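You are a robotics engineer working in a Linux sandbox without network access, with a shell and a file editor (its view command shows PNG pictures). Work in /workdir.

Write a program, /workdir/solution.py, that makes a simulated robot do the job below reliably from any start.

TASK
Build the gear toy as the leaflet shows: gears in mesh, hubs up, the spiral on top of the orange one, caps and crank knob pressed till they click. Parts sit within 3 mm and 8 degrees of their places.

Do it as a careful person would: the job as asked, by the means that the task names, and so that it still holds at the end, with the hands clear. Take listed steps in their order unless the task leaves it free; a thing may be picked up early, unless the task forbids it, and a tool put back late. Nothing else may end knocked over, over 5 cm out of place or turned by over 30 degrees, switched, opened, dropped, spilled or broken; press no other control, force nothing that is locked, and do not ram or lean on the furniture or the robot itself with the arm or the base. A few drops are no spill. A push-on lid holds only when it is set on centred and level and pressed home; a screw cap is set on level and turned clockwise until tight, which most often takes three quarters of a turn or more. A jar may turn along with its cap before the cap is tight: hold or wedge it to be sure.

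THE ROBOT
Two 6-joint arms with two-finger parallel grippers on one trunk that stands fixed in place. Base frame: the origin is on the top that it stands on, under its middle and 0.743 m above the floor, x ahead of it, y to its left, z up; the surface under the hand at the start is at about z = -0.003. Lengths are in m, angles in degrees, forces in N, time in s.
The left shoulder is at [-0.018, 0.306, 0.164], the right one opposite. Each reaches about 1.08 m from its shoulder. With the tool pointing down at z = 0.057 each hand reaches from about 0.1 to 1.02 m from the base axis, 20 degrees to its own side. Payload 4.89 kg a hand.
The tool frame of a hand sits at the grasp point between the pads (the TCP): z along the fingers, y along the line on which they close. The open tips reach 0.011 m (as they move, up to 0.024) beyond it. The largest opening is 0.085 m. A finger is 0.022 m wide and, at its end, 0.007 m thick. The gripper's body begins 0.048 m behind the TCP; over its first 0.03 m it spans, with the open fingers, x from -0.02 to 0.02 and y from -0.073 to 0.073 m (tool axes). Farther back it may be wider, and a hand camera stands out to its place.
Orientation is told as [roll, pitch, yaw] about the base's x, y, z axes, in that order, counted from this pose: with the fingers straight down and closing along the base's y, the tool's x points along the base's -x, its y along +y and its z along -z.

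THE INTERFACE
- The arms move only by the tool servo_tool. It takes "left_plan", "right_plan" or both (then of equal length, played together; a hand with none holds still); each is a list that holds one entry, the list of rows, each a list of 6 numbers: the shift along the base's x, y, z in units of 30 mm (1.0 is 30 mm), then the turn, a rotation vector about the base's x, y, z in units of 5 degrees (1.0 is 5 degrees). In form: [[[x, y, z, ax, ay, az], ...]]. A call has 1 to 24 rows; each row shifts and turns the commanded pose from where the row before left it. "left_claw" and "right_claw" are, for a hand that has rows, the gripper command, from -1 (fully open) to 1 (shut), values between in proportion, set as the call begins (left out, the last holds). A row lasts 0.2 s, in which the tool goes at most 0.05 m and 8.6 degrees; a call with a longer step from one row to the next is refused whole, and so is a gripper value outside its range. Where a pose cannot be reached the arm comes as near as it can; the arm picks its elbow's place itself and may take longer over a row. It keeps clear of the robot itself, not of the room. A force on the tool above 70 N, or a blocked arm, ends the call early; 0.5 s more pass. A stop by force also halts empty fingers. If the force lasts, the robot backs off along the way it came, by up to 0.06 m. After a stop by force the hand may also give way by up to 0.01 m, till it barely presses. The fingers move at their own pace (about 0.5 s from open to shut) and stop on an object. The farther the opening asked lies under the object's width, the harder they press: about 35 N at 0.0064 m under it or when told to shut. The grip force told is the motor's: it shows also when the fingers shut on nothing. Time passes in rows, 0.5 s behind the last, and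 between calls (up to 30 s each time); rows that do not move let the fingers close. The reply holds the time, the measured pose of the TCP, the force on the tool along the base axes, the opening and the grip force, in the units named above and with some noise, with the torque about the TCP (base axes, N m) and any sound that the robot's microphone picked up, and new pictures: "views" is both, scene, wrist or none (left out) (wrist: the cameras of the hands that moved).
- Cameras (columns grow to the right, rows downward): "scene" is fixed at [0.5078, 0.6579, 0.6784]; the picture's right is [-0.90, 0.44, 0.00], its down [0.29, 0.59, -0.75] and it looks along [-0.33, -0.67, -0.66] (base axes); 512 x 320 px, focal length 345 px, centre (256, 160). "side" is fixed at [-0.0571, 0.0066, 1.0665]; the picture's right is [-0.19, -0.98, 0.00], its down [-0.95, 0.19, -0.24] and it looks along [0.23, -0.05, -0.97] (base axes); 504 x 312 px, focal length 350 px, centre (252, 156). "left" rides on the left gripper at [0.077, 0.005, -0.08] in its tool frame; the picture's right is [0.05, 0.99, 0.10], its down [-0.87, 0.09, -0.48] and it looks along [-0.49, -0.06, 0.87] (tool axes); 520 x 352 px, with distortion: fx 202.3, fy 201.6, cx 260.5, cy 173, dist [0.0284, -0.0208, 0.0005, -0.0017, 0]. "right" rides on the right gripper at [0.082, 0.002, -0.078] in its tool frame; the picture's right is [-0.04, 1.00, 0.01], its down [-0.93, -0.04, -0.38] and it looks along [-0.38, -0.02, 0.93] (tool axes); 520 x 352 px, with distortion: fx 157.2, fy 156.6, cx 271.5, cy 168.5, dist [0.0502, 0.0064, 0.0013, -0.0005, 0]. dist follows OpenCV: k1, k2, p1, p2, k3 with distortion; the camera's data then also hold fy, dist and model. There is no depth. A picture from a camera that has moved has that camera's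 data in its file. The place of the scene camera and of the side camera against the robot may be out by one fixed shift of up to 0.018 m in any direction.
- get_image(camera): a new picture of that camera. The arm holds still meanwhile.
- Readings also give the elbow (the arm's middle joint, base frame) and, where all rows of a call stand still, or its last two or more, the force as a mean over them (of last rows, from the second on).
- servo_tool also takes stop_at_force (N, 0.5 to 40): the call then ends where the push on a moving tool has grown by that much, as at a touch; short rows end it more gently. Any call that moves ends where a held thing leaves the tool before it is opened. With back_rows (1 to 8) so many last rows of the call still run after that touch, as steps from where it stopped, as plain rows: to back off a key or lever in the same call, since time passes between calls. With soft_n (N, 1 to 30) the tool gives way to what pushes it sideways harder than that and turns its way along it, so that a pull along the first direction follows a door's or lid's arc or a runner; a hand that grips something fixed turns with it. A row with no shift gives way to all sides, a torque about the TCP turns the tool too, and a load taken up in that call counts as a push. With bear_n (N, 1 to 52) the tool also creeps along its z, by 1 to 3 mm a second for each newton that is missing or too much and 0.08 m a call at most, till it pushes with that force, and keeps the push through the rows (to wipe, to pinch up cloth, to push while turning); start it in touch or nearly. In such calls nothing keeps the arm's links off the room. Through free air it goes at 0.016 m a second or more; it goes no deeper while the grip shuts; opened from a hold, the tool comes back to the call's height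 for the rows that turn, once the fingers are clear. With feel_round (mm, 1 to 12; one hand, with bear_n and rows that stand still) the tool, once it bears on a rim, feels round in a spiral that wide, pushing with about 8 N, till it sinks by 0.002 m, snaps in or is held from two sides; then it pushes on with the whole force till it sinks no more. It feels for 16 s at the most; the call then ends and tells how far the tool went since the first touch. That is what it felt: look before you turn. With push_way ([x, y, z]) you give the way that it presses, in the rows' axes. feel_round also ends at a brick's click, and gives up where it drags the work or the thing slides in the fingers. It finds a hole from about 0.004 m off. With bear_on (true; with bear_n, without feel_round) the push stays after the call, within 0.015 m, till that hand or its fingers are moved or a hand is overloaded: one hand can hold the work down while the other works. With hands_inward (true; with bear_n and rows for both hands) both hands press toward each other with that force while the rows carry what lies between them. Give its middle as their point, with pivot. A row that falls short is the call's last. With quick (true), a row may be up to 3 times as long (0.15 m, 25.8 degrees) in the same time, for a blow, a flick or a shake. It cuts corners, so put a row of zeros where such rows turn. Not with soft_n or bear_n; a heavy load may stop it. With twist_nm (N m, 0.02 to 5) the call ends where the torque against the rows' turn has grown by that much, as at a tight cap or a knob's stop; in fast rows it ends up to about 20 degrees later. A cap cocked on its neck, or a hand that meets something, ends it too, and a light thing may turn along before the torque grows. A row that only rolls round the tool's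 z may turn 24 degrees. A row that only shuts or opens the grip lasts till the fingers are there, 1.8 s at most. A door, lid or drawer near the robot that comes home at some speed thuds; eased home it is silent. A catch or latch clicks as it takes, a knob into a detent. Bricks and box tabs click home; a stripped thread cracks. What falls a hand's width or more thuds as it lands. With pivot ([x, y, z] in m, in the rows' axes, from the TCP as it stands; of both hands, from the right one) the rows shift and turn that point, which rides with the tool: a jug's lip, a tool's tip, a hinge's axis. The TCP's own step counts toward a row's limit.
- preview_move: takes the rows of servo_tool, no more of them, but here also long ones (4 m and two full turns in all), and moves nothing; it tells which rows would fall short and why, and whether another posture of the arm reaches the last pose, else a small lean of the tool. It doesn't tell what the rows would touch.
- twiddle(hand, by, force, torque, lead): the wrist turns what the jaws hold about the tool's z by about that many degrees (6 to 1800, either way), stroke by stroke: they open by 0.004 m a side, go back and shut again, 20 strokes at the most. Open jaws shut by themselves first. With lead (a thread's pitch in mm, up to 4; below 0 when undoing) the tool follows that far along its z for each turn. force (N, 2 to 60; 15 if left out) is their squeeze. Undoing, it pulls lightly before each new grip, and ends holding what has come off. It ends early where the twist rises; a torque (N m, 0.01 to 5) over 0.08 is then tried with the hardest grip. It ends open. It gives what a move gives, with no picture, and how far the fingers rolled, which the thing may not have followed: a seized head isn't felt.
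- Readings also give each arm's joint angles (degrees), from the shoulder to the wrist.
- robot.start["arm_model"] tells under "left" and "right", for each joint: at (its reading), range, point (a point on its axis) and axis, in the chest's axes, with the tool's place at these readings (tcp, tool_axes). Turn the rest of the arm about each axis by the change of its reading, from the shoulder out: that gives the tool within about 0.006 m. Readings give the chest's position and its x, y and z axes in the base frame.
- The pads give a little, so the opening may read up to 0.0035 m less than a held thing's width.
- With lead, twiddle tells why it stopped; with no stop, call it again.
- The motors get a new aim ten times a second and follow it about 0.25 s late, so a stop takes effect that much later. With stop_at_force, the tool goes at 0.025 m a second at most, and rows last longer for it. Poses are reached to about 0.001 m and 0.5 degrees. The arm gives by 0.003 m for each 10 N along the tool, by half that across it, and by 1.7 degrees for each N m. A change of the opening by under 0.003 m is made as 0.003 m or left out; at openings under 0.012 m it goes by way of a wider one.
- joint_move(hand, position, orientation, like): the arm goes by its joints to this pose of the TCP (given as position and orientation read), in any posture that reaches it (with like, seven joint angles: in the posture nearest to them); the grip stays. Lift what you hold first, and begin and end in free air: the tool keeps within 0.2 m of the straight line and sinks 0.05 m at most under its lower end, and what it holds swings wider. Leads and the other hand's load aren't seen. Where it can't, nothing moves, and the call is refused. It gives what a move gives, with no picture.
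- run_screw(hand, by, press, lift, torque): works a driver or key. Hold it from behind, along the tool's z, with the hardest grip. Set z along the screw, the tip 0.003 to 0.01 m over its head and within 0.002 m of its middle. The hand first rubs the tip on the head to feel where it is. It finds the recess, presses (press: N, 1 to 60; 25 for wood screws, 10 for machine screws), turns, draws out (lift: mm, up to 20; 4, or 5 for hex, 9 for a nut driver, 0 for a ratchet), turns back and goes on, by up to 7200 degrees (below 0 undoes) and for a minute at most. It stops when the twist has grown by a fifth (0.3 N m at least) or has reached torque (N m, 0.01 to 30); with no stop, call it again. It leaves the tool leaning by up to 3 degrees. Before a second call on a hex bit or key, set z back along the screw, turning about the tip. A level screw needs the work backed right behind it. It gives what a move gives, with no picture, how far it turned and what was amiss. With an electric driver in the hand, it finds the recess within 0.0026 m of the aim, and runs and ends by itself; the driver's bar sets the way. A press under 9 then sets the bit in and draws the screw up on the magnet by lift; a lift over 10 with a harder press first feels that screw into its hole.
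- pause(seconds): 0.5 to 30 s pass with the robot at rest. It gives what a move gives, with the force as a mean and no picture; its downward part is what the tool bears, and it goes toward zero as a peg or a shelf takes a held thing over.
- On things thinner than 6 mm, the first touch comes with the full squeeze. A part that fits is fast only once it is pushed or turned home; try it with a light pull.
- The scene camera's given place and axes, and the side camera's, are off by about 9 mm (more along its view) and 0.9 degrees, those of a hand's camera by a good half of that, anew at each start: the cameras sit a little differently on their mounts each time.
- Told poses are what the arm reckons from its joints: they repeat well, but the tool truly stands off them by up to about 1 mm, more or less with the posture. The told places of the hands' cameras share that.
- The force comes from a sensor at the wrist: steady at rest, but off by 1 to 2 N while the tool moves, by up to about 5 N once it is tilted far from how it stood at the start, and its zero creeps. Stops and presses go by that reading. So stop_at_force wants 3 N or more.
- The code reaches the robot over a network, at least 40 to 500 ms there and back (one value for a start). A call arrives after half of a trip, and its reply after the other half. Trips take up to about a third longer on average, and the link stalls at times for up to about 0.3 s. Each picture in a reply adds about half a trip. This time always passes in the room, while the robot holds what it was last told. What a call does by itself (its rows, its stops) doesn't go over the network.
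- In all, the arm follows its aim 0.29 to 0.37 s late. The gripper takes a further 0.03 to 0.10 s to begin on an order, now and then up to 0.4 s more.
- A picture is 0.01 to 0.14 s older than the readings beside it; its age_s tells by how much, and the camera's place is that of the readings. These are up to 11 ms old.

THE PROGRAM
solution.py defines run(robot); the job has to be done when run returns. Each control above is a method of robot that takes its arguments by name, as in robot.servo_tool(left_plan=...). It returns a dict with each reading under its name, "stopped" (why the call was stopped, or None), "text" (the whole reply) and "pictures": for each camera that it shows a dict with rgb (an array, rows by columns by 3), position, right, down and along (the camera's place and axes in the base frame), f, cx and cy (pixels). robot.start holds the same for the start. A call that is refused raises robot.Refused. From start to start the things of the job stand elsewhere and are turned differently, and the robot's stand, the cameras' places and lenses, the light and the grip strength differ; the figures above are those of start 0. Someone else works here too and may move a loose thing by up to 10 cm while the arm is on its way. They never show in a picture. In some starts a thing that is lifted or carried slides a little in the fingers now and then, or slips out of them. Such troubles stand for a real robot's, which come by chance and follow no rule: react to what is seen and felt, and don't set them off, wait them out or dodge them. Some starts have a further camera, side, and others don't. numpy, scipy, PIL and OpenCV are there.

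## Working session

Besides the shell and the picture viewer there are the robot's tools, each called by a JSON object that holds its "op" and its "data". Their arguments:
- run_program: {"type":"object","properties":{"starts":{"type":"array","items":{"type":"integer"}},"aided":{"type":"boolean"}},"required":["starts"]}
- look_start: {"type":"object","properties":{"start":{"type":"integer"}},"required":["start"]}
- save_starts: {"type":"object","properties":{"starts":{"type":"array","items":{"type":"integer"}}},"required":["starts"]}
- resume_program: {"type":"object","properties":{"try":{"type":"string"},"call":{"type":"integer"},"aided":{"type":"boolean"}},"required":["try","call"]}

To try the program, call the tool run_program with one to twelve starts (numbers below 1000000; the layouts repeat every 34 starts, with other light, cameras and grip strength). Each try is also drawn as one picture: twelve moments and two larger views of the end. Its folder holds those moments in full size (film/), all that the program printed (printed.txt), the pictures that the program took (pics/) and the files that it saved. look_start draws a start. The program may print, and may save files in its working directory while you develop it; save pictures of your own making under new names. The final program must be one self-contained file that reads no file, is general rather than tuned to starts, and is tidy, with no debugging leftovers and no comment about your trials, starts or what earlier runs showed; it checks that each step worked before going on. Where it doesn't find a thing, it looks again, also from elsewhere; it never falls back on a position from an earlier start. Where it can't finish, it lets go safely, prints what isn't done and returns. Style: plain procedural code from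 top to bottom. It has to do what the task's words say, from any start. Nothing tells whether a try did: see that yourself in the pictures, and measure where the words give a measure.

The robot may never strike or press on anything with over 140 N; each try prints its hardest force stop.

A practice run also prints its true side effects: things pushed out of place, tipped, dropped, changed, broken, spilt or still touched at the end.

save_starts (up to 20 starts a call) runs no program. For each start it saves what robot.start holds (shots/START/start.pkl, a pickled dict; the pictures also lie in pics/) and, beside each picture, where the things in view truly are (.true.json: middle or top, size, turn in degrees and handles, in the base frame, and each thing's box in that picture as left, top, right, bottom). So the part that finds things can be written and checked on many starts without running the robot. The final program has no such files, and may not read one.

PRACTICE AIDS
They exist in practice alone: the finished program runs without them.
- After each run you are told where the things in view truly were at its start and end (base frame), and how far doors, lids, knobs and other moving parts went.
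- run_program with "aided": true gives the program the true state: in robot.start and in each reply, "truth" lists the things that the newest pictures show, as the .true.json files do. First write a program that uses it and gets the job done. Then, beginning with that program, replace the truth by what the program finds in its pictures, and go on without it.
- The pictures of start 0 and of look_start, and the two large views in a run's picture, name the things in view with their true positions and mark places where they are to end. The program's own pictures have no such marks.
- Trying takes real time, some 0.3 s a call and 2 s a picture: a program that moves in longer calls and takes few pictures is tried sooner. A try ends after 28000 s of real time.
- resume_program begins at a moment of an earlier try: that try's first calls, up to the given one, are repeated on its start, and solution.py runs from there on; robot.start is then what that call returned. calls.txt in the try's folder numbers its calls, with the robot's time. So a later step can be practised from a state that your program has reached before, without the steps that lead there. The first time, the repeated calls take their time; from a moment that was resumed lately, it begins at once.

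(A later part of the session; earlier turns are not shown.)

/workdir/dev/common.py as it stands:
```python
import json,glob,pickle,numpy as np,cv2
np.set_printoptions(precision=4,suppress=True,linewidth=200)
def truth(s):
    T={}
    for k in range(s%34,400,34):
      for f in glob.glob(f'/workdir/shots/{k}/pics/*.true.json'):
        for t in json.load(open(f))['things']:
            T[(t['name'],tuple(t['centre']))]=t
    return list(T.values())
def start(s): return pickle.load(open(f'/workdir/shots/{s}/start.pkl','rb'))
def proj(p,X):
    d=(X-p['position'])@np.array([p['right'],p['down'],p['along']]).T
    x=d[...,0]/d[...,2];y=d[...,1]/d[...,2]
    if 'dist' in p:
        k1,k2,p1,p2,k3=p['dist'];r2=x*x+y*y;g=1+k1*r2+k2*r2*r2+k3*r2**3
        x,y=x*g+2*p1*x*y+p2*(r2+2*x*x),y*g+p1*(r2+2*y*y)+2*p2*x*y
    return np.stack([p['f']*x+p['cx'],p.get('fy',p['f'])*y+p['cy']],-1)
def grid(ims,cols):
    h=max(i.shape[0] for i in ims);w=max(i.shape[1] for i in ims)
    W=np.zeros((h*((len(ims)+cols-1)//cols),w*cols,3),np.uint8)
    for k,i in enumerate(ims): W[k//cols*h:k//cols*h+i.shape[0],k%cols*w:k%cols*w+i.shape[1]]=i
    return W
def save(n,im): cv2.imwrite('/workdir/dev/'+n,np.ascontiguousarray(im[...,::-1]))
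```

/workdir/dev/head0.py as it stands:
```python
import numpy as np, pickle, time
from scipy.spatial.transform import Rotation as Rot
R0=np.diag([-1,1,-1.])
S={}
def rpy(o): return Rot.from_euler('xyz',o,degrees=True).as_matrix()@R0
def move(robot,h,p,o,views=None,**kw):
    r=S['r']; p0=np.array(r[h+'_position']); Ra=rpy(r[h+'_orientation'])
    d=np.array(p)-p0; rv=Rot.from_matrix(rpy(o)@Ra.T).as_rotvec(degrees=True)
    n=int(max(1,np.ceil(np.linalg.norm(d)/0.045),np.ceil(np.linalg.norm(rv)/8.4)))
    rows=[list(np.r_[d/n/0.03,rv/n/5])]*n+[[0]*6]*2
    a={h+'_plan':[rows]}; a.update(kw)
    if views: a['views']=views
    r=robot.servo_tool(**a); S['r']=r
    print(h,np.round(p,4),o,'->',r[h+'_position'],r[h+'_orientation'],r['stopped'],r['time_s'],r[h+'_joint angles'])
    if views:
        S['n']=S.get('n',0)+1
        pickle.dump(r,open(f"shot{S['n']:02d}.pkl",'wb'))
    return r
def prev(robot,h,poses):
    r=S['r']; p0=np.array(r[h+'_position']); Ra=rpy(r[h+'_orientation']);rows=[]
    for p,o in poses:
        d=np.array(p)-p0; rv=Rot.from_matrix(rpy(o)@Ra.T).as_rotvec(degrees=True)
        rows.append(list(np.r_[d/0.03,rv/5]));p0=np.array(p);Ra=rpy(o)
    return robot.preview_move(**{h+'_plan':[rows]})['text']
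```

```bash
cd /workdir; d=$(ls -d runs/* | tail -1); echo $d; sed -e 's/hand would fall short//; s/the arm would meet/meet/g; s/no clear posture reaches the last pose from here/NOPOST/; s/degrees/deg/g' $d/printed.txt | cut -c1-260 | head -95
```

```text
runs/005_start13
left [0.4  0.3  0.33] [0, 0, 0] -> [0.3995, 0.2994, 0.3296] [0.0, -0.1, 0.0] None 2.1 [-2.3, -21.8, 0.0, 109.9, 88.2, 90.0, -2.4]
left [0.36  0.286 0.04 ] [0, 0, 0] -> [0.3605, 0.2867, 0.0403] [0.0, -0.1, 0.0] None 4.7 [-0.1, -6.4, 0.0, 147.3, 141.0, 90.0, -0.2]
yaw 0 left : row 2 (row 2: meet the robot's body; short by 0.208 m and 0.0 deg; NOPOST) 0.18164443969726562
yaw 45 left : row 2 (row 2: meet the robot's body; short by 0.209 m and 0.0 deg; NOPOST) 0.18435120582580566
yaw 90 left : row 2 (row 2: meet the robot's body; short by 0.21 m and 0.0 deg; NOPOST; it does with the tool turned by [0.0, -30.0, 0.0] deg about the base axes) 0.2815539836883545
yaw 135 left : row 2 (row 2: meet the robot's body; short by 0.21 m and 0.0 deg; NOPOST) 0.18996024131774902
yaw 170 left : row 2 (row 2: meet the robot's body; short by 0.21 m and 0.0 deg; NOPOST) 0.203857421875
yaw -45 left : row 2 (row 2: meet the robot's body; short by 0.208 m and 0.0 deg; NOPOST) 0.18966150283813477
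yaw -90 left : row 2 (row 2: meet the robot's body; short by 0.209 m and 0.0 deg; NOPOST; it does with the tool turned by [30.0, 0.0, 0.0] deg about the base axes) 0.18467926979064941
yaw -135 left : row 2 (row 2: meet the robot's body; short by 0.209 m and 0.0 deg; NOPOST) 0.19836115837097168
z 0.06 0 left : row 2 (row 2: meet the robot's body; short by 0.186 m and 0.0 deg; NOPOST)
z 0.06 90 left : row 2 (row 2: meet the robot's body; short by 0.173 m and 0.0 deg; NOPOST; it does with the tool turned by [30.0, 0.0, 0.0] deg about the base axes)
z 0.06 170 left : row 2 (row 2: meet the robot's body; short by 0.173 m and 0.0 deg; NOPOST)
z 0.1 0 left : row 2 (row 2: meet the robot's body; short by 0.174 m and 0.0 deg; NOPOST)
z 0.1 90 left : row 2 (row 2: meet the robot's body; short by 0.164 m and 0.0 deg; NOPOST; it does with the tool turned by [21.0, -21.0, 0.0] deg about the base axes)
z 0.1 170 left : row 2 (row 2: meet the robot's body; short by 0.144 m and 0.0 deg; NOPOST)
z 0.15 0 left : row 2 (row 2: meet the robot's body; short by 0.136 m and 0.0 deg; NOPOST)
z 0.15 90 left : row 2 (row 2: meet the robot's body; short by 0.161 m and 0.0 deg; NOPOST; it does with the tool turned by [0.0, -30.0, 0.0] deg about the base axes)
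z 0.15 170 left : row 2 (row 2: meet the robot's body; short by 0.106 m and 0.0 deg; NOPOST)
z 0.2 0 left : row 2 (row 2: meet the robot's body; short by 0.087 m and 0.0 deg; NOPOST; it does with the tool turned by [30.0, 0.0, 0.0] deg about the base axes)
z 0.2 90 left : row 2 (row 2: meet the robot's body; short by 0.139 m and 0.0 deg; NOPOST; it does with the tool turned by [0.0, -30.0, 0.0] deg about the base axes)
z 0.2 170 left : row 2 (row 2: meet the robot's body; short by 0.095 m and 0.0 deg; NOPOST; it does with the tool turned by [30.0, -5.0, 0.0] deg about the base axes)
z 0.3 0 every row is in reach
z 0.3 90 every row is in reach
z 0.3 170 every row is in reach
pitch 10 0 left : row 3 (row 3: meet the robot's body; short by 0.225 m and 0.0 deg; NOPOST)
pitch 10 90 left : row 3 (row 3: meet the robot's body; short by 0.211 m and 0.0 deg; NOPOST; it does with the tool turned by [0.0, -30.0, 0.0] deg about the base axes)
pitch 10 170 left : row 3 (row 3: meet the robot's body; short by 0.211 m and 0.0 deg; NOPOST)
pitch 20 0 left : row 3 (row 3: meet the robot's body; short by 0.203 m and 0.0 deg; NOPOST)
pitch 20 90 left : row 3 (row 3: meet the robot's body; short by 0.183 m and 0.0 deg; NOPOST; it does with the tool turned by [28.0, 0.0, -10.0] deg about the base axes)
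pitch 20 170 left : row 3 (row 3: meet the robot's body; short by 0.167 m and 0.0 deg; NOPOST)
pitch 30 0 left : row 3 (row 3: meet the robot's body; short by 0.18 m and 0.0 deg; NOPOST)
pitch 30 90 left : row 3 (row 3: meet the robot's body; short by 0.172 m and 0.0 deg; NOPOST)
pitch 30 170 left : row 3 (row 3: meet the robot's body; short by 0.15 m and 0.0 deg; NOPOST)
pitch 45 0 left : row 3 (row 3: meet the robot's body; short by 0.148 m and 0.0 deg; NOPOST)
pitch 45 90 left : row 3 (row 3: meet the robot's body; short by 0.158 m and 0.0 deg; NOPOST)
pitch 45 170 left : row 3 (row 3: meet the robot's body; short by 0.124 m and 0.0 deg; NOPOST)
pole front 0 left : row 2 (row 2: meet the robot's body; short by 0.108 m and 0.0 deg; NOPOST)
pole side 0 left : row 3 (row 3: meet the robot's body; short by 0.11 m and 0.0 deg; NOPOST)
pole front 90 left : row 2 (row 2: meet the robot's body; short by 0.111 m and 0.0 deg; NOPOST)
pole side 90 left : row 3 (row 3: meet the robot's body; short by 0.117 m and 0.0 deg; NOPOST)
pole front 170 left : row 1, 2 (row 1: joint 6 at its end (1 is at the shoulder); short by 0.056 m and 33.0 deg; NOPOST)
pole side 170 left : row 1, 2, 3 (row 1: joint 6 at its end (1 is at the shoulder); short by 0.017 m and 19.0 deg; NOPOST)
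pole front -90 left : row 2 (row 2: meet the robot's body; short by 0.111 m and 0.0 deg; NOPOST)
pole side -90 left : row 3 (row 3: meet the robot's body; short by 0.073 m and 0.0 deg; NOPOST)
left [0.36 0.5  0.3 ] [0, 0, 0] -> [0.3597, 0.5004, 0.3006] [-0.1, 0.1, 0.0] None 16.4 [-40.6, -29.8, 0.0, 118.4, 88.4, 90.0, -40.6]
right [ 0.3 -0.2  0.2] [0, 0, 0] -> [0.2999, -0.2001, 0.1998] [0.0, 0.0, 0.0] None 18.6 [18.2, -25.2, 0.0, 131.0, 105.8, 90.0, 18.2]
left [0.36 0.5  0.3 ] [0, 0, 0] -> [0.3597, 0.5003, 0.3005] [-0.1, 0.1, 0.0] None 20.0 [-40.6, -29.9, 0.0, 118.4, 88.4, 90.0, -40.6]
other (0.196, 0.399) 0 right : row 2, 3 (row 2: meet the other arm; short by 0.203 m and 0.0 deg; NOPOST)
other (0.196, 0.399) 80 right : row 2, 3 (row 2: meet the other arm; short by 0.199 m and 0.0 deg; NOPOST)
other (0.196, 0.399) 160 right : row 2, 3 (row 2: meet the other arm; short by 0.179 m and 0.0 deg; NOPOST)
other (0.16, 0.393) 0 right : row 2, 3 (row 2: meet the other arm; short by 0.213 m and 0.0 deg; NOPOST)
other (0.16, 0.393) 80 right : row 2, 3 (row 2: meet the other arm; short by 0.213 m and 0.0 deg; NOPOST)
other (0.16, 0.393) 160 right : row 2, 3 (row 2: meet the other arm; short by 0.199 m and 0.0 deg; NOPOST)
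other (0.183, 0.329) 0 right : row 2, 3 (row 2: meet the other arm; short by 0.145 m and 0.0 deg; NOPOST)
other (0.183, 0.329) 80 right : row 2, 3 (row 2: meet the other arm; short by 0.145 m and 0.0 deg; NOPOST)
other (0.183, 0.329) 160 right : row 2, 3 (row 2: meet the other arm; short by 0.135 m and 0.0 deg; NOPOST)
other (0.102, 0.27) 0 right : row 2, 3 (row 2: meet the other arm; short by 0.149 m and 0.0 deg; NOPOST)
other (0.102, 0.27) 80 right : row 2, 3 (row 2: meet the other arm; short by 0.134 m and 0.0 deg; NOPOST)
other (0.102, 0.27) 160 right : row 2, 3 (row 2: meet the other arm; short by 0.138 m and 0.0 deg; NOPOST)
other (0.073, 0.245) 0 right : row 2, 3 (row 2: meet the other arm; short by 0.154 m and 0.0 deg; NOPOST; it does with the tool turned by [30.0, 0.0, 0.0] deg about the base axes)
other (0.073, 0.245) 80 right : row 2, 3 (row 2: meet the other arm; short by 0.138 m and 0.0 deg; NOPOST; it does with the tool turned by [17.0, -25.0, 0.0] deg about the base axes)
other (0.073, 0.245) 160 right : row 2, 3 (row 2: meet the other arm; short by 0.136 m and 0.0 deg; NOPOST; it does with the tool turned by [13.0, -27.0, 0.0] deg about the base axes)
other (0.13, 0.255) 0 right : row 2, 3 (row 2: meet the other arm; short by 0.118 m and 0.0 deg; NOPOST)
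other (0.13, 0.255) 80 right : row 2, 3 (row 2: meet the other arm; short by 0.106 m and 0.0 deg; NOPOST)
other (0.13, 0.255) 160 right : row 2, 3 (row 2: meet the other arm; short by 0.109 m and 0.0 deg; NOPOST)
other (0.064, 0.205) 0 right : row 2, 3 (row 2: meet the other arm; short by 0.136 m and 0.0 deg; NOPOST; it does with the tool turned by [11.0, 11.0, 0.0] deg about the base axes)
other (0.064, 0.205) 80 right : row 2, 3 (row 2: meet the other arm; short by 0.114 m and 0.0 deg; NOPOST; it does with the tool turned by [-3.0, -15.0, 0.0] deg about the base axes)
other (0.064, 0.205) 160 right : row 2, 3 (row 2: meet the other arm; short by 0.118 m and 0.0 deg; NOPOST; it does with the tool turned by [6.0, -14.0, 0.0] deg about the base axes)
other (0.03, 0.125) 0 right : row 3 (row 3: meet the robot's body; short by 0.045 m and 0.0 deg; NOPOST; it does with the tool turned by [0.0, 15.0, 0.0] deg about the base axes)
other (0.03, 0.125) 80 right : row 3 (row 3: meet the robot's body; short by 0.045 m and 0.0 deg; NOPOST; it does with the tool turned by [-12.0, -9.0, 0.0] deg about the base axes)
other (0.03, 0.125) 160 right : row 3 (row 3: meet the robot's body; short by 0.044 m and 0.0 deg; NOPOST; it does with the tool turned by [-14.0, -6.0, 0.0] deg about the base axes)
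left [0.2 0.7 0.3] [0, 0, 40] -> [0.1999, 0.7002, 0.2992] [0.1, -0.2, 39.9] None 27.6 [-88.9, -29.6, 0.0, 118.5, 89.1, 89.9, -49.0]
other (0.196, 0.399) 0 right : row 2, 3 (row 2: meet the other arm; short by 0.249 m and 0.0 deg; NOPOST)
other (0.196, 0.399) 80 right : row 2, 3 (row 2: meet the other arm; short by 0.249 m and 0.0 deg; NOPOST)
other (0.196, 0.399) 160 right : row 2, 3 (row 2: meet the other arm; short by 0.249 m and 0.0 deg; NOPOST)
other (0.16, 0.393) 0 right : row 2, 3 (row 2: meet the other arm; short by 0.261 m and 0.0 deg; NOPOST)
other (0.16, 0.393) 80 right : row 2, 3 (row 2: meet the other arm; short by 0.261 m and 0.0 deg; NOPOST)
other (0.16, 0.393) 160 right : row 2, 3 (row 2: meet the other arm; short by 0.261 m and 0.0 deg; NOPOST)
other (0.183, 0.329) 0 right : row 2, 3 (row 2: meet the other arm; short by 0.188 m and 0.0 deg; NOPOST)
other (0.183, 0.329) 80 right : row 2, 3 (row 2: meet the other arm; short by 0.188 m and 0.0 deg; NOPOST)
other (0.183, 0.329) 160 right : row 2, 3 (row 2: meet the other arm; short by 0.188 m and 0.0 deg; NOPOST)
other (0.102, 0.27) 0 right : row 2, 3 (row 2: meet the other arm; short by 0.185 m and 0.0 deg; NOPOST; it does with the tool turned by [15.0, 0.0, 0.0] deg about the base axes)
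other (0.102, 0.27) 80 right : row 2, 3 (row 2: meet the other arm; short by 0.185 m and 0.0 deg; another posture of the arm reaches the last pose)
other (0.102, 0.27) 160 right : row 2, 3 (row 2: meet the other arm; short by 0.187 m and 0.0 deg; NOPOST; it does with the tool turned by [14.0, -5.0, 0.0] deg about the base axes)
other (0.073, 0.245) 0 every row is in reach
other (0.073, 0.245) 80 every row is in reach
other (0.073, 0.245) 160 every row is in reach
other (0.13, 0.255) 0 right : row 2, 3 (row 2: meet the other arm; short by 0.15 m and 0.0 deg; another posture of the arm reaches the last pose)
other (0.13, 0.255) 80 right : row 2, 3 (row 2: meet the other arm; short by 0.15 m and 0.0 deg; another posture of the arm reaches the last pose)
other (0.13, 0.255) 160 right : row 2, 3 (row 2: meet the other arm; short by 0.152 m and 0.0 deg; another posture of the arm reaches the last pose)
other (0.064, 0.205) 0 every row is in reach
other (0.064, 0.205) 80 every row is in reach
other (0.064, 0.205) 160 every row is in reach
other (0.03, 0.125) 0 right : row 3 (row 3: meet the robot's body; short by 0.045 m and 0.0 deg; NOPOST; it does with the tool turned by [-15.0, 0.0, 0.0] deg about the base axes)
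```

```bash
cd /workdir; d=$(ls -d runs/* | tail -1); sed -e 's/hand would fall short//; s/the arm would meet/meet/g; s/no clear posture reaches the last pose from here/NOPOST/; s/degrees/deg/g; s/it does with the tool turned by//; s/deg about the base axes//; s/ and 0.0 deg//' $d/printed.txt | cut -c1-200 | sed -n '98,140p'
```

```text
left [-0.05  0.7   0.3 ] [0, 0, 100] -> [-0.0491, 0.6998, 0.2995] [0.2, 0.0, 100.1] None 35.5 [-137.6, -31.7, 0.0, 119.4, 87.8, 90.2, -37.6]
other (0.196, 0.399) 0 right : row 2, 3 (row 2: meet the other arm; short by 0.047 m; NOPOST;  [0.0, 30.0, 0.0] )
other (0.196, 0.399) 80 right : row 2, 3 (row 2: meet the other arm; short by 0.047 m; NOPOST)
other (0.196, 0.399) 160 right : row 2, 3 (row 2: meet the other arm; short by 0.047 m; NOPOST;  [5.0, 14.0, 0.0] )
other (0.16, 0.393) 0 right : row 2, 3 (row 2: meet the other arm; short by 0.057 m; NOPOST)
other (0.16, 0.393) 80 right : row 2, 3 (row 2: meet the other arm; short by 0.065 m; NOPOST)
other (0.16, 0.393) 160 right : row 2, 3 (row 2: meet the other arm; short by 0.051 m; NOPOST;  [27.0, 13.0, 0.0] )
other (0.183, 0.329) 0 every row is in reach
other (0.183, 0.329) 80 right : row 3 (row 3: meet the robot's body; short by 0.05 m; NOPOST;  [5.0, 30.0, 0.0] )
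other (0.183, 0.329) 160 every row is in reach
other (0.102, 0.27) 0 right : row 3 (row 3: meet the robot's body; short by 0.023 m; NOPOST;  [15.0, 0.0, 0.0] )
other (0.102, 0.27) 80 every row is in reach
other (0.102, 0.27) 160 right : row 3 (row 3: meet the robot's body; short by 0.015 m; NOPOST;  [14.0, -5.0, 0.0] )
other (0.073, 0.245) 0 every row is in reach
other (0.073, 0.245) 80 every row is in reach
other (0.073, 0.245) 160 every row is in reach
other (0.13, 0.255) 0 every row is in reach
other (0.13, 0.255) 80 every row is in reach
other (0.13, 0.255) 160 every row is in reach
other (0.064, 0.205) 0 every row is in reach
other (0.064, 0.205) 80 every row is in reach
other (0.064, 0.205) 160 every row is in reach
other (0.03, 0.125) 0 right : row 3 (row 3: meet the robot's body; short by 0.045 m; NOPOST;  [-15.0, 0.0, 0.0] )
other (0.03, 0.125) 80 right : row 3 (row 3: meet the robot's body; short by 0.045 m; NOPOST;  [-12.0, -9.0, 0.0] )
other (0.03, 0.125) 160 right : row 3 (row 3: meet the robot's body; short by 0.045 m; NOPOST;  [-5.0, -14.0, 0.0] )
left [-0.22  0.5   0.3 ] [0, 0, 150] -> [-0.1425, 0.5918, 0.2998] [0.3, 0.3, 127.3] None 42.3 [-169.5, -37.6, 0.0, 121.5, 83.9, 90.4, -42.3]
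other (0.196, 0.399) 0 right : row 2, 3 (row 2: meet the other arm; short by 0.037 m; NOPOST;  [0.0, 30.0, 0.0] )
other (0.196, 0.399) 80 right : row 2, 3 (row 2: meet the other arm; short by 0.034 m; NOPOST)
other (0.196, 0.399) 160 every row is in reach
other (0.16, 0.393) 0 right : row 2, 3 (row 2: meet the other arm; short by 0.05 m; NOPOST)
other (0.16, 0.393) 80 right : row 2, 3 (row 2: meet the other arm; short by 0.062 m; NOPOST)
other (0.16, 0.393) 160 right : row 2, 3 (row 2: meet the other arm; short by 0.04 m; NOPOST;  [27.0, 13.0, 0.0] )
other (0.183, 0.329) 0 every row is in reach
other (0.183, 0.329) 80 right : row 3 (row 3: meet the robot's body; short by 0.05 m; NOPOST;  [5.0, 30.0, 0.0] )
other (0.183, 0.329) 160 every row is in reach
other (0.102, 0.27) 0 right : row 3 (row 3: meet the robot's body; short by 0.02 m; NOPOST;  [15.0, 0.0, 0.0] )
other (0.102, 0.27) 80 every row is in reach
other (0.102, 0.27) 160 right : row 3 (row 3: meet the robot's body; short by 0.013 m; NOPOST;  [14.0, -5.0, 0.0] )
other (0.073, 0.245) 0 every row is in reach
other (0.073, 0.245) 80 every row is in reach
other (0.073, 0.245) 160 every row is in reach
other (0.13, 0.255) 0 every row is in reach
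other (0.13, 0.255) 80 every row is in reach
```

View /workdir/runs/005_start13/film.png

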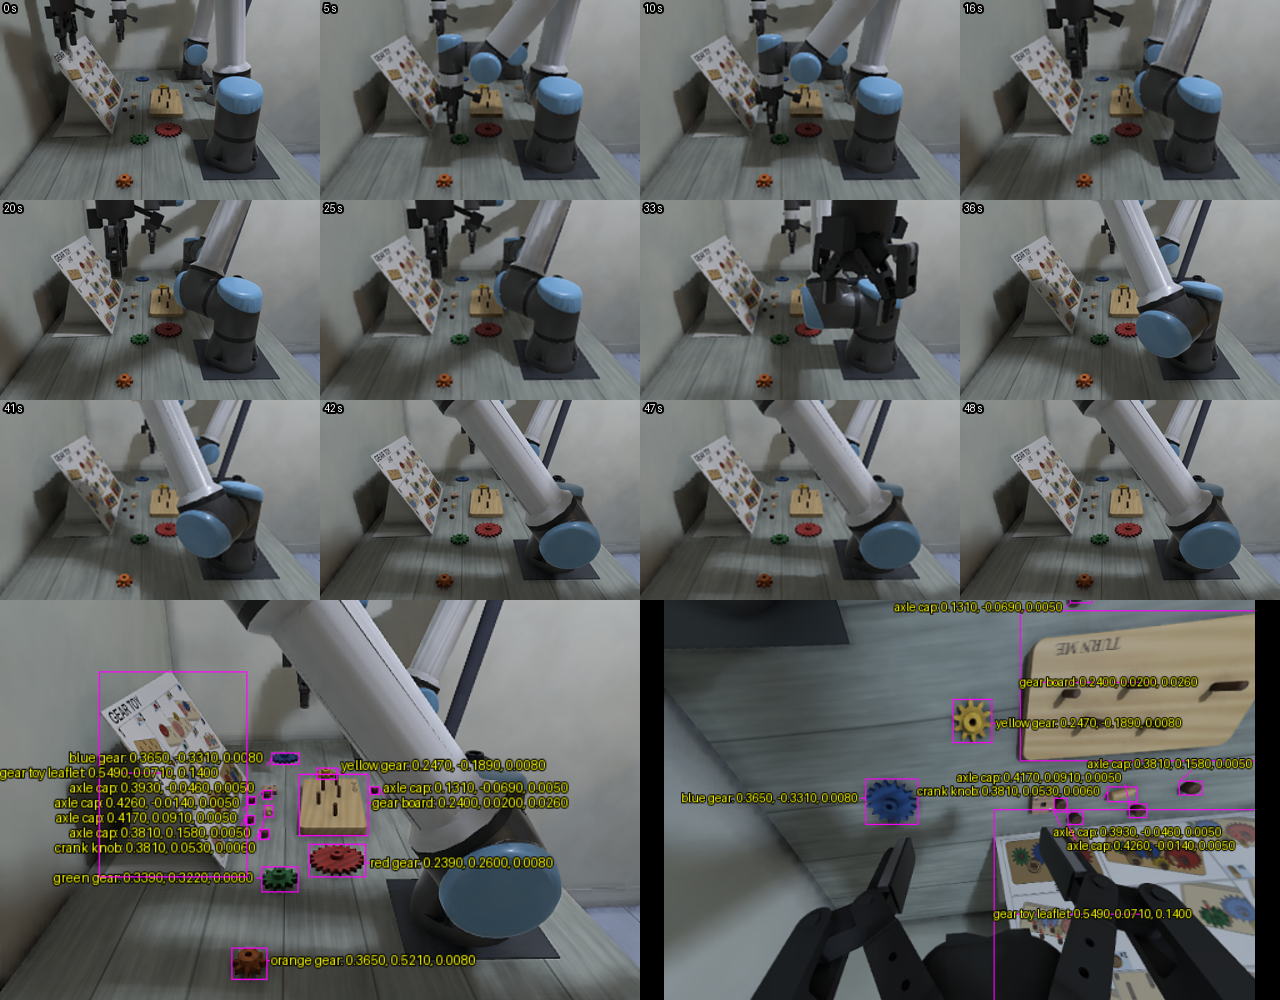

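```bash
cd /workdir; cat > dev/kin.py <<'E'
import numpy as np
from scipy.spatial.transform import Rotation as Rot
UP=np.array([0,0,1.])
MIRROR={'left':np.array([1,-1,1.]),'right':np.ones(3)}
BASE=np.array([0.06,-0.42,0.164])
def ik(hand,p,R):
    """vectorised; returns q (n,6) and frame points in mirrored frame"""
    m=MIRROR[hand];p=p*m;x=R[...,0]*m;z=R[...,2]*m
    w3=p-0.242*z;d=w3-BASE
    rho=np.hypot(d[...,0],d[...,1])
    with np.errstate(invalid='ignore'):
        q1=np.arctan2(d[...,1],d[...,0])-np.arcsin(0.134/rho)
        h=np.stack([np.cos(q1),np.sin(q1),0*q1],-1);l=np.cross(UP,h)
        dl=np.arcsin(-(z*l).sum(-1))
        phi=np.arctan2(-(z*h).sum(-1),-z[...,2])
        a=np.cos(phi)[...,None]*h-np.sin(phi)[...,None]*UP
        w2=w3-0.1*a;w1=w2-0.127*l
        r=((w1-BASE)*h).sum(-1);zz=w1[...,2]-BASE[2]
        q3=np.arccos((r*r+zz*zz-0.425**2-0.392**2)/(2*0.425*0.392))
        q2=np.arctan2(r,zz)-np.arctan2(0.392*np.sin(q3),0.425+0.392*np.cos(q3))
    q6=np.arctan2((np.cross(z,-a)*x).sum(-1),(-a*x).sum(-1))
    q=np.degrees(np.stack([q1,q2,q3,q2+q3-phi,dl+np.pi/2,q6],-1))
    u=np.sin(q2)[...,None]*h+np.cos(q2)[...,None]*UP
    f=np.sin(q2+q3)[...,None]*h+np.cos(q2+q3)[...,None]*UP
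    return q,dict(h=h,l=l,u=u,f=f,a=a,w1=w1,w2=w2,w3=w3,z=z,x=x,y=np.cross(z,x),p=p)
E
cd dev; python3 - <<'E'
from common import *
from kin import *
R0=np.diag([-1,1,-1.])
for f in sorted(glob.glob('../runs/004_start13/shot*.pkl'))[::3]:
    r=pickle.load(open(f,'rb'))
    for h in('left','right'):
        R=Rot.from_euler('xyz',r[h+'_orientation'],degrees=True).as_matrix()@R0
        print(ik(h,np.array(r[h+'_position']),R)[0].round(1),r[h+'_joint angles'])
E
cd ..; cat dev/head0.py dev/kin.py - > solution.py <<'E'
def run(robot):
    S['r']=robot.start
    rng=np.random.default_rng(0);out=[]
    for h in MIRROR:
        move(robot,h,np.array(S['r'][h+'_position'])+[-0.05,0,0.05],[0,0,0])
        move(robot,h,np.array([0.3,-0.36,0.4])*MIRROR[h],[0,0,0],**{h+'_claw':0.0})
    for h in MIRROR:
        m=MIRROR[h]
        move(robot,h,np.array([0.36,-0.2,0.25])*m,[0,0,0])
        k=0
        while k<800:
            td=rng.uniform(0,2*np.pi);tl=rng.choice([0,rng.uniform(0,65),rng.uniform(20,65)])
            R=Rot.from_rotvec(np.radians(tl)*np.array([np.cos(td),np.sin(td),0])).as_matrix()@Rot.from_euler('z',rng.uniform(-180,180),degrees=True).as_matrix()
            z=rng.choice([0.025,0.025,rng.uniform(0.02,0.12),rng.uniform(0.02,0.35)])
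            if rng.random()<0.55:
                a=rng.uniform(-0.6,1.8);d=np.array([np.cos(a),np.sin(a),0]);c=np.array([0.06,-0.42,z]);A=c+0.33*d;Bp=c+0.04*d
            else:
                a=rng.uniform(-1.7,1.0);d=np.array([np.cos(a),np.sin(a),0]);c=np.array([0,0,z]);A=c+0.2*d;Bp=c-0.03*d
            A=A*m;Bp=Bp*m
            q,_=ik(h,A,R@R0)
            if not np.isfinite(q).all() or abs(q[5])>160 or q[3]>265: continue
            o=Rot.from_matrix(R).as_euler('xyz',degrees=True)
            t=prev(robot,h,[(np.array([0.36,-0.1,0.2])*m,o),(A,o),(Bp,o)])
            out.append((h,R@R0,A,Bp,t));k+=1
        move(robot,h,np.array([0.3,-0.36,0.4])*m,[0,0,0])
    pickle.dump(out,open('probe.pkl','wb'))
    print(S['r']['text'])
E
```

```text
[ 40.1  -7.1 125.5 142.1 109.   36.2] [40.0, -7.1, 0.0, 125.5, 142.2, 109.0, 36.1]
[ -2.7 -10.  114.9 104.9  90.   -2.7] [-2.7, -10.1, 0.0, 114.9, 104.9, 90.0, -2.7]
[ 40.3  17.4  95.  136.3 108.8  36.2] [40.3, 17.4, 0.0, 95.1, 136.3, 108.9, 36.2]
[ -2.8 -10.  114.9 104.9  90.   -2.8] [-2.7, -10.1, 0.0, 114.9, 104.9, 90.0, -2.7]
[ 44.2  18.7 106.1 147.2 110.4  40.3] [44.2, 18.7, 0.0, 106.1, 147.1, 110.4, 40.3]
[ -2.8 -10.  114.9 104.9  90.   -2.8] [-2.7, -10.1, 0.0, 114.9, 104.9, 90.0, -2.7]
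[ 43.   22.2 108.  141.4 100.2  42.1] [43.0, 22.2, 0.0, 108.1, 141.5, 100.2, 42.1]
[ -2.8 -10.  114.9 104.9  90.   -2.8] [-2.7, -10.1, 0.0, 114.9, 104.9, 90.0, -2.7]
[  7.2 -24.3 156.  131.7  90.1   7.2] [7.2, -24.3, 0.0, 156.0, 131.7, 90.1, 7.2]
[ -2.7 -10.  114.9 104.9  90.   -2.7] [-2.7, -10.1, 0.0, 114.9, 104.9, 90.0, -2.7]
[ 31.6  15.6 121.3 137.   90.1  31.7] [31.6, 15.6, 0.0, 121.3, 136.9, 90.1, 31.7]
[ -2.7 -10.  114.9 104.9  90.   -2.7] [-2.7, -10.1, 0.0, 114.9, 104.9, 90.0, -2.7]
```

{"op": "run_program", "data": {"starts": [13], "aided": true}}

```text
start 13: the program ran to its end; ended at 353 s after 1608 calls; force stops 0; side effects: none; picture: runs/006_start13/film.png
truly, at the start (base frame, m): gear board middle [0.24, 0.02, 0.026], turned -91.0 degrees; red gear middle [0.239, 0.26, 0.008], turned -139.0 degrees; yellow gear middle [0.247, -0.189, 0.008], turned 74.0 degrees; blue gear middle [0.365, -0.331, 0.008], turned 115.0 degrees; orange gear middle [0.365, 0.521, 0.008], turned -1.0 degrees; green gear middle [0.339, 0.322, 0.008], turned 108.0 degrees; spiral disc middle [0.056, -0.179, 0.002], turned -1.0 degrees; axle cap middle [0.393, -0.046, 0.005], turned 117.0 degrees; axle cap middle [0.417, 0.091, 0.005], turned -51.0 degrees; axle cap middle [0.381, 0.158, 0.005], turned 157.0 degrees; axle cap middle [0.131, -0.069, 0.005], turned -69.0 degrees; axle cap middle [0.426, -0.014, 0.005], turned -38.0 degrees; crank knob middle [0.381, 0.053, 0.006], turned -76.0 degrees; gear toy leaflet middle [0.549, 0.071, 0.14], turned -87.0 degrees
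truly, at the end (base frame, m): gear board middle [0.24, 0.02, 0.026], turned -91.0 degrees; red gear middle [0.239, 0.26, 0.008], turned -139.0 degrees; yellow gear middle [0.247, -0.189, 0.008], turned 74.0 degrees; blue gear middle [0.365, -0.331, 0.008], turned 115.0 degrees; orange gear middle [0.365, 0.521, 0.008], turned -1.0 degrees; green gear middle [0.339, 0.322, 0.008], turned 108.0 degrees; spiral disc middle [0.056, -0.179, 0.002], turned -1.0 degrees; axle cap middle [0.393, -0.046, 0.005], turned 117.0 degrees; axle cap middle [0.417, 0.091, 0.005], turned -51.0 degrees; axle cap middle [0.381, 0.158, 0.005], turned 157.0 degrees; axle cap middle [0.131, -0.069, 0.005], turned -69.0 degrees; axle cap middle [0.426, -0.014, 0.005], turned -38.0 degrees; crank knob middle [0.381, 0.053, 0.006], turned -76.0 degrees
left [0.5241 0.1932 0.3481] [0, 0, 0] -> [0.5233, 0.193, 0.3479] [-0.1, -0.1, 0.0] None 1.5 [11.0, 0.8, 0.0, 89.1, 90.0, 90.0, 11.0]
left [0.3  0.36 0.4 ] [0, 0, 0] -> [0.3, 0.3602, 0.3999] [0.0, 0.0, 0.0] None 4.1 [-18.8, -37.4, 0.0, 106.4, 69.1, 90.0, -18.8]
right [ 0.4208 -0.3054  0.29  ] [0, 0, 0] -> [0.4204, -0.3051, 0.2899] [0.0, 0.0, 0.0] None 5.7 [-3.1, -18.8, 0.0, 113.9, 95.1, 90.0, -3.1]
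right [ 0.3  -0.36  0.4 ] [0, 0, 0] -> [0.3006, -0.3596, 0.3994] [0.0, 0.0, 0.0] None 7.7 [-18.7, -37.3, 0.0, 106.5, 69.1, 90.0, -18.6]
left [0.36 0.2  0.25] [0, 0, 0] -> [0.3601, 0.2002, 0.2496] [0.0, 0.0, 0.0] None 10.1 [15.1, -18.9, 0.0, 119.9, 101.0, 90.0, 15.0]
left [0.3  0.36 0.4 ] [0, 0, 0] -> [0.3, 0.3595, 0.4005] [0.0, 0.0, 0.0] None 180.7 [-18.7, -37.4, 0.0, 106.3, 69.0, 90.0, -18.7]
right [ 0.36 -0.2   0.25] [0, 0, 0] -> [0.3597, -0.2003, 0.2509] [0.0, 0.1, 0.0] None 183.1 [15.1, -19.0, 0.0, 119.7, 100.7, 90.0, 15.1]
right [ 0.3  -0.36  0.4 ] [0, 0, 0] -> [0.2994, -0.3593, 0.4] [0.0, 0.0, 0.0] None 353.2 [-18.7, -37.5, 0.0, 106.5, 69.0, 90.0, -18.7]
time_s: 353.2
left_position: [0.3002, 0.3596, 0.4005]
left_orientation: [0.0, 0.0, 0.0]
left_ft_force: [1.0, 0.2, -0.4]
left_mean force: [1.04, 0.24, -0.4]
left_ft_torque: [-0.03, 0.13, 0.0]
left_width: 0.0422
left_grasp_force: 0.1
left_joint angles: [-18.7, -37.4, 0.0, 106.3, 69.0, 90.0, -18.7]
left_elbow: [-0.1821, 0.3313, 0.5019]
right_position: [0.2994, -0.3593, 0.4]
right_orientation: [0.0, 0.0, 0.0]
right_ft_force: [0.3, 0.4, -0.1]
right_mean force: [-0.33, 0.08, 0.15]
right_ft_torque: [-0.06, 0.05, 0.0]
right_width: 0.0422
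right_grasp_force: 0.0
right_joint angles: [-18.7, -37.5, 0.0, 106.5, 69.0, 90.0, -18.7]
right_elbow: [-0.183, -0.3299, 0.501]
right joints allow a turn about the tool's z of: [190.0, -150.0]
chest position: [-0.0, -0.0001, 0.1642]
chest axes: [[1.0, 0.0, 0.0], [0.0, 1.0, 0.0], [0.0, 0.0, 1.0]]
```

```bash
cd /workdir/dev; cat > fitcol.py <<'E'
from common import *
from kin import *
import re,collections
D=pickle.load(open('../runs/006_start13/probe.pkl','rb'))
cnt=collections.Counter();rows=[];free=[]
for h,R,A,B,t in D:
    m=re.search(r'\(row (\d): ([^;]*); short by ([\d.]+) m',t)
    cnt[(m.group(1),m.group(2)) if m else t]+=1
    if m and m.group(1)=='3' and 'body' in m.group(2):
        d=(A-B)/np.linalg.norm(A-B);p=B+d*float(m.group(3))
        q,F=ik(h,p,R)
        if np.isfinite(q).all(): rows.append((h,q,F))
print(cnt,len(rows))
F={k:np.array([r[2][k] for r in rows]) for k in rows[0][2]};Q=np.array([r[1] for r in rows]);H=np.array([r[0]=='left' for r in rows])
def segd(a,b,c,d):
    u=b-a;v=d-c;w=a-c
    A=(u*u).sum(-1)+1e-12;Bb=(u*v).sum(-1);C=(v*v).sum(-1)+1e-12;Dd=(u*w).sum(-1);E=(v*w).sum(-1)
    s=np.clip((Bb*E-C*Dd)/(A*C-Bb*Bb+1e-14),0,1);t=np.clip((Bb*s+E)/C,0,1);s=np.clip((Bb*t-Dd)/A,0,1)
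    return np.linalg.norm(w+s[...,None]*u-t[...,None]*v,axis=-1)
def caps(F):
    l,u,f,a,z,x,y,p=[F[k] for k in'lufazxyp'];B=BASE+0*l
    S=B+0.138*l;E=S+0.425*u-0.131*l
    return dict(sh=(B-0.1*UP,B+0.02*UP,.06),sh2=(S-0.1*l,S+0.02*l,.06),up=(S,S+0.4*u,.05),el=(E+0.02*l,E+0.14*l,.055),fo=(E+0.01*f,E+0.39*f,.038),
     w1=(F['w1']-0.02*l,F['w1']+0.12*l,.04),w2=(F['w2']-0.01*a,F['w2']+0.11*a,.04),w3=(F['w3']-0.02*z,F['w3']+0.06*z,.04),
     body=(p-0.15*z,p-0.085*z,.038),cam=(p+0.09*x-0.09*z,p+0.09*x-0.09*z,.025),
     f1=(p-0.07*z+0.05*y,p+0.012*z+0.022*y,0.013),f2=(p-0.07*z-0.05*y,p+0.012*z-0.022*y,0.013),
     foot=(0*l,0*l+0.04*UP,.05),pole=(0*l+0.08*UP,0*l+np.array([-0.15,0,0.6]),.02))
if __name__=='__main__':
    C=caps(F)
    pairs=[(a,b) for a in('w1','w2','w3','body','cam','f1','f2') for b in('sh','sh2','up','foot','pole')]+[('fo','sh'),('fo','pole'),('cam','fo'),('body','fo'),('cam','w1')]
    d=np.array([segd(*C[a][:2],*C[b][:2])-C[a][2]-C[b][2] for a,b in pairs])
    k=d.argmin(0)
    for i,pr in enumerate(pairs):
        if (k==i).any(): print(pr,(k==i).sum(),np.percentile(d[i,k==i],[0,10,50,90,100])*1000//1)
E
python3 fitcol.py; python3 - <<'E'
from common import *
ims=[]
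for s,c in[(7,'scene'),(14,'side'),(31,'side'),(15,'side'),(29,'side'),(1,'side'),(6,'scene'),(12,'side')]:
    p=start(s)['pictures'][c];uv=proj(p,np.array([0,0,0.1])).astype(int)
    im=cv2.resize(cv2.getRectSubPix(p['rgb'],(130,130),tuple(map(float,uv))),None,fx=3,fy=3,interpolation=cv2.INTER_CUBIC)
    for X,col in[([0,0,0],(255,255,0)),([0.05,0,0],(255,0,0)),([0,0.05,0],(0,255,0)),([0,0,0.1],(255,255,0)),([0.05,0,0.1],(255,0,0)),([0,0,0.2],(255,255,0))]:
        cv2.circle(im,tuple(((proj(p,np.array(X))-uv+65)*3).astype(int)),2,col,-1)
    ims.append(im)
save('a.png',grid(ims,4))
E
```

```text
Counter({('3', "the arm would meet the robot's body"): 1116, ('2', "the arm would meet the robot's body"): 256, ('1', 'joint 6 at its end (1 is at the shoulder)'): 110, ('2', 'joint 6 at its end (1 is at the shoulder)'): 34, ('2', 'the arm would meet the other arm'): 33, ('3', "the arm can't take that pose from this posture"): 18, ('3', 'the arm would meet the other arm'): 12, 'every row is in reach': 11, ('3', 'joint 6 at its end (1 is at the shoulder)'): 7, ('1', "the arm would meet the robot's body"): 3}) 1116
('w1', 'sh') 231 [37. 38. 40. 41. 44.]
('w2', 'sh2') 2 [39. 40. 40. 40. 40.]
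('w2', 'up') 60 [34. 36. 39. 42. 43.]
('w2', 'pole') 17 [-4. -3.  8. 15. 24.]
('w3', 'pole') 13 [-7.  5. 13. 23. 35.]
('body', 'sh2') 5 [31. 32. 35. 42. 45.]
('body', 'foot') 9 [ 6.  6. 14. 18. 20.]
('body', 'pole') 9 [-1.  5. 19. 28. 32.]
('cam', 'sh') 8 [ 6.  6. 18. 25. 25.]
('cam', 'sh2') 112 [-12.  -2.   7.  27.  49.]
('cam', 'foot') 19 [-26. -22.  -9.  17.  30.]
('cam', 'pole') 90 [-17. -15. -10.   0.   9.]
('f1', 'sh') 28 [ 9. 20. 40. 48. 49.]
('f1', 'sh2') 75 [ 12.  17.  30.  44. 105.]
('f1', 'up') 2 [31. 31. 32. 32. 33.]
('f1', 'foot') 151 [-14.  -3.   5.  10.  14.]
('f1', 'pole') 50 [-1.  6. 13. 24. 26.]
('f2', 'sh') 33 [11. 22. 43. 49. 50.]
('f2', 'sh2') 61 [ 4. 19. 29. 37. 99.]
('f2', 'up') 5 [-6.  5. 28. 28. 28.]
('f2', 'foot') 91 [-7.  0.  5. 10. 13.]
('f2', 'pole') 18 [ 4.  6. 10. 15. 19.]
('fo', 'pole') 9 [49. 52. 55. 60. 69.]
('body', 'fo') 3 [ 39.  51.  99. 108. 110.]
('cam', 'w1') 15 [-26.  14.  28.  90. 125.]
```

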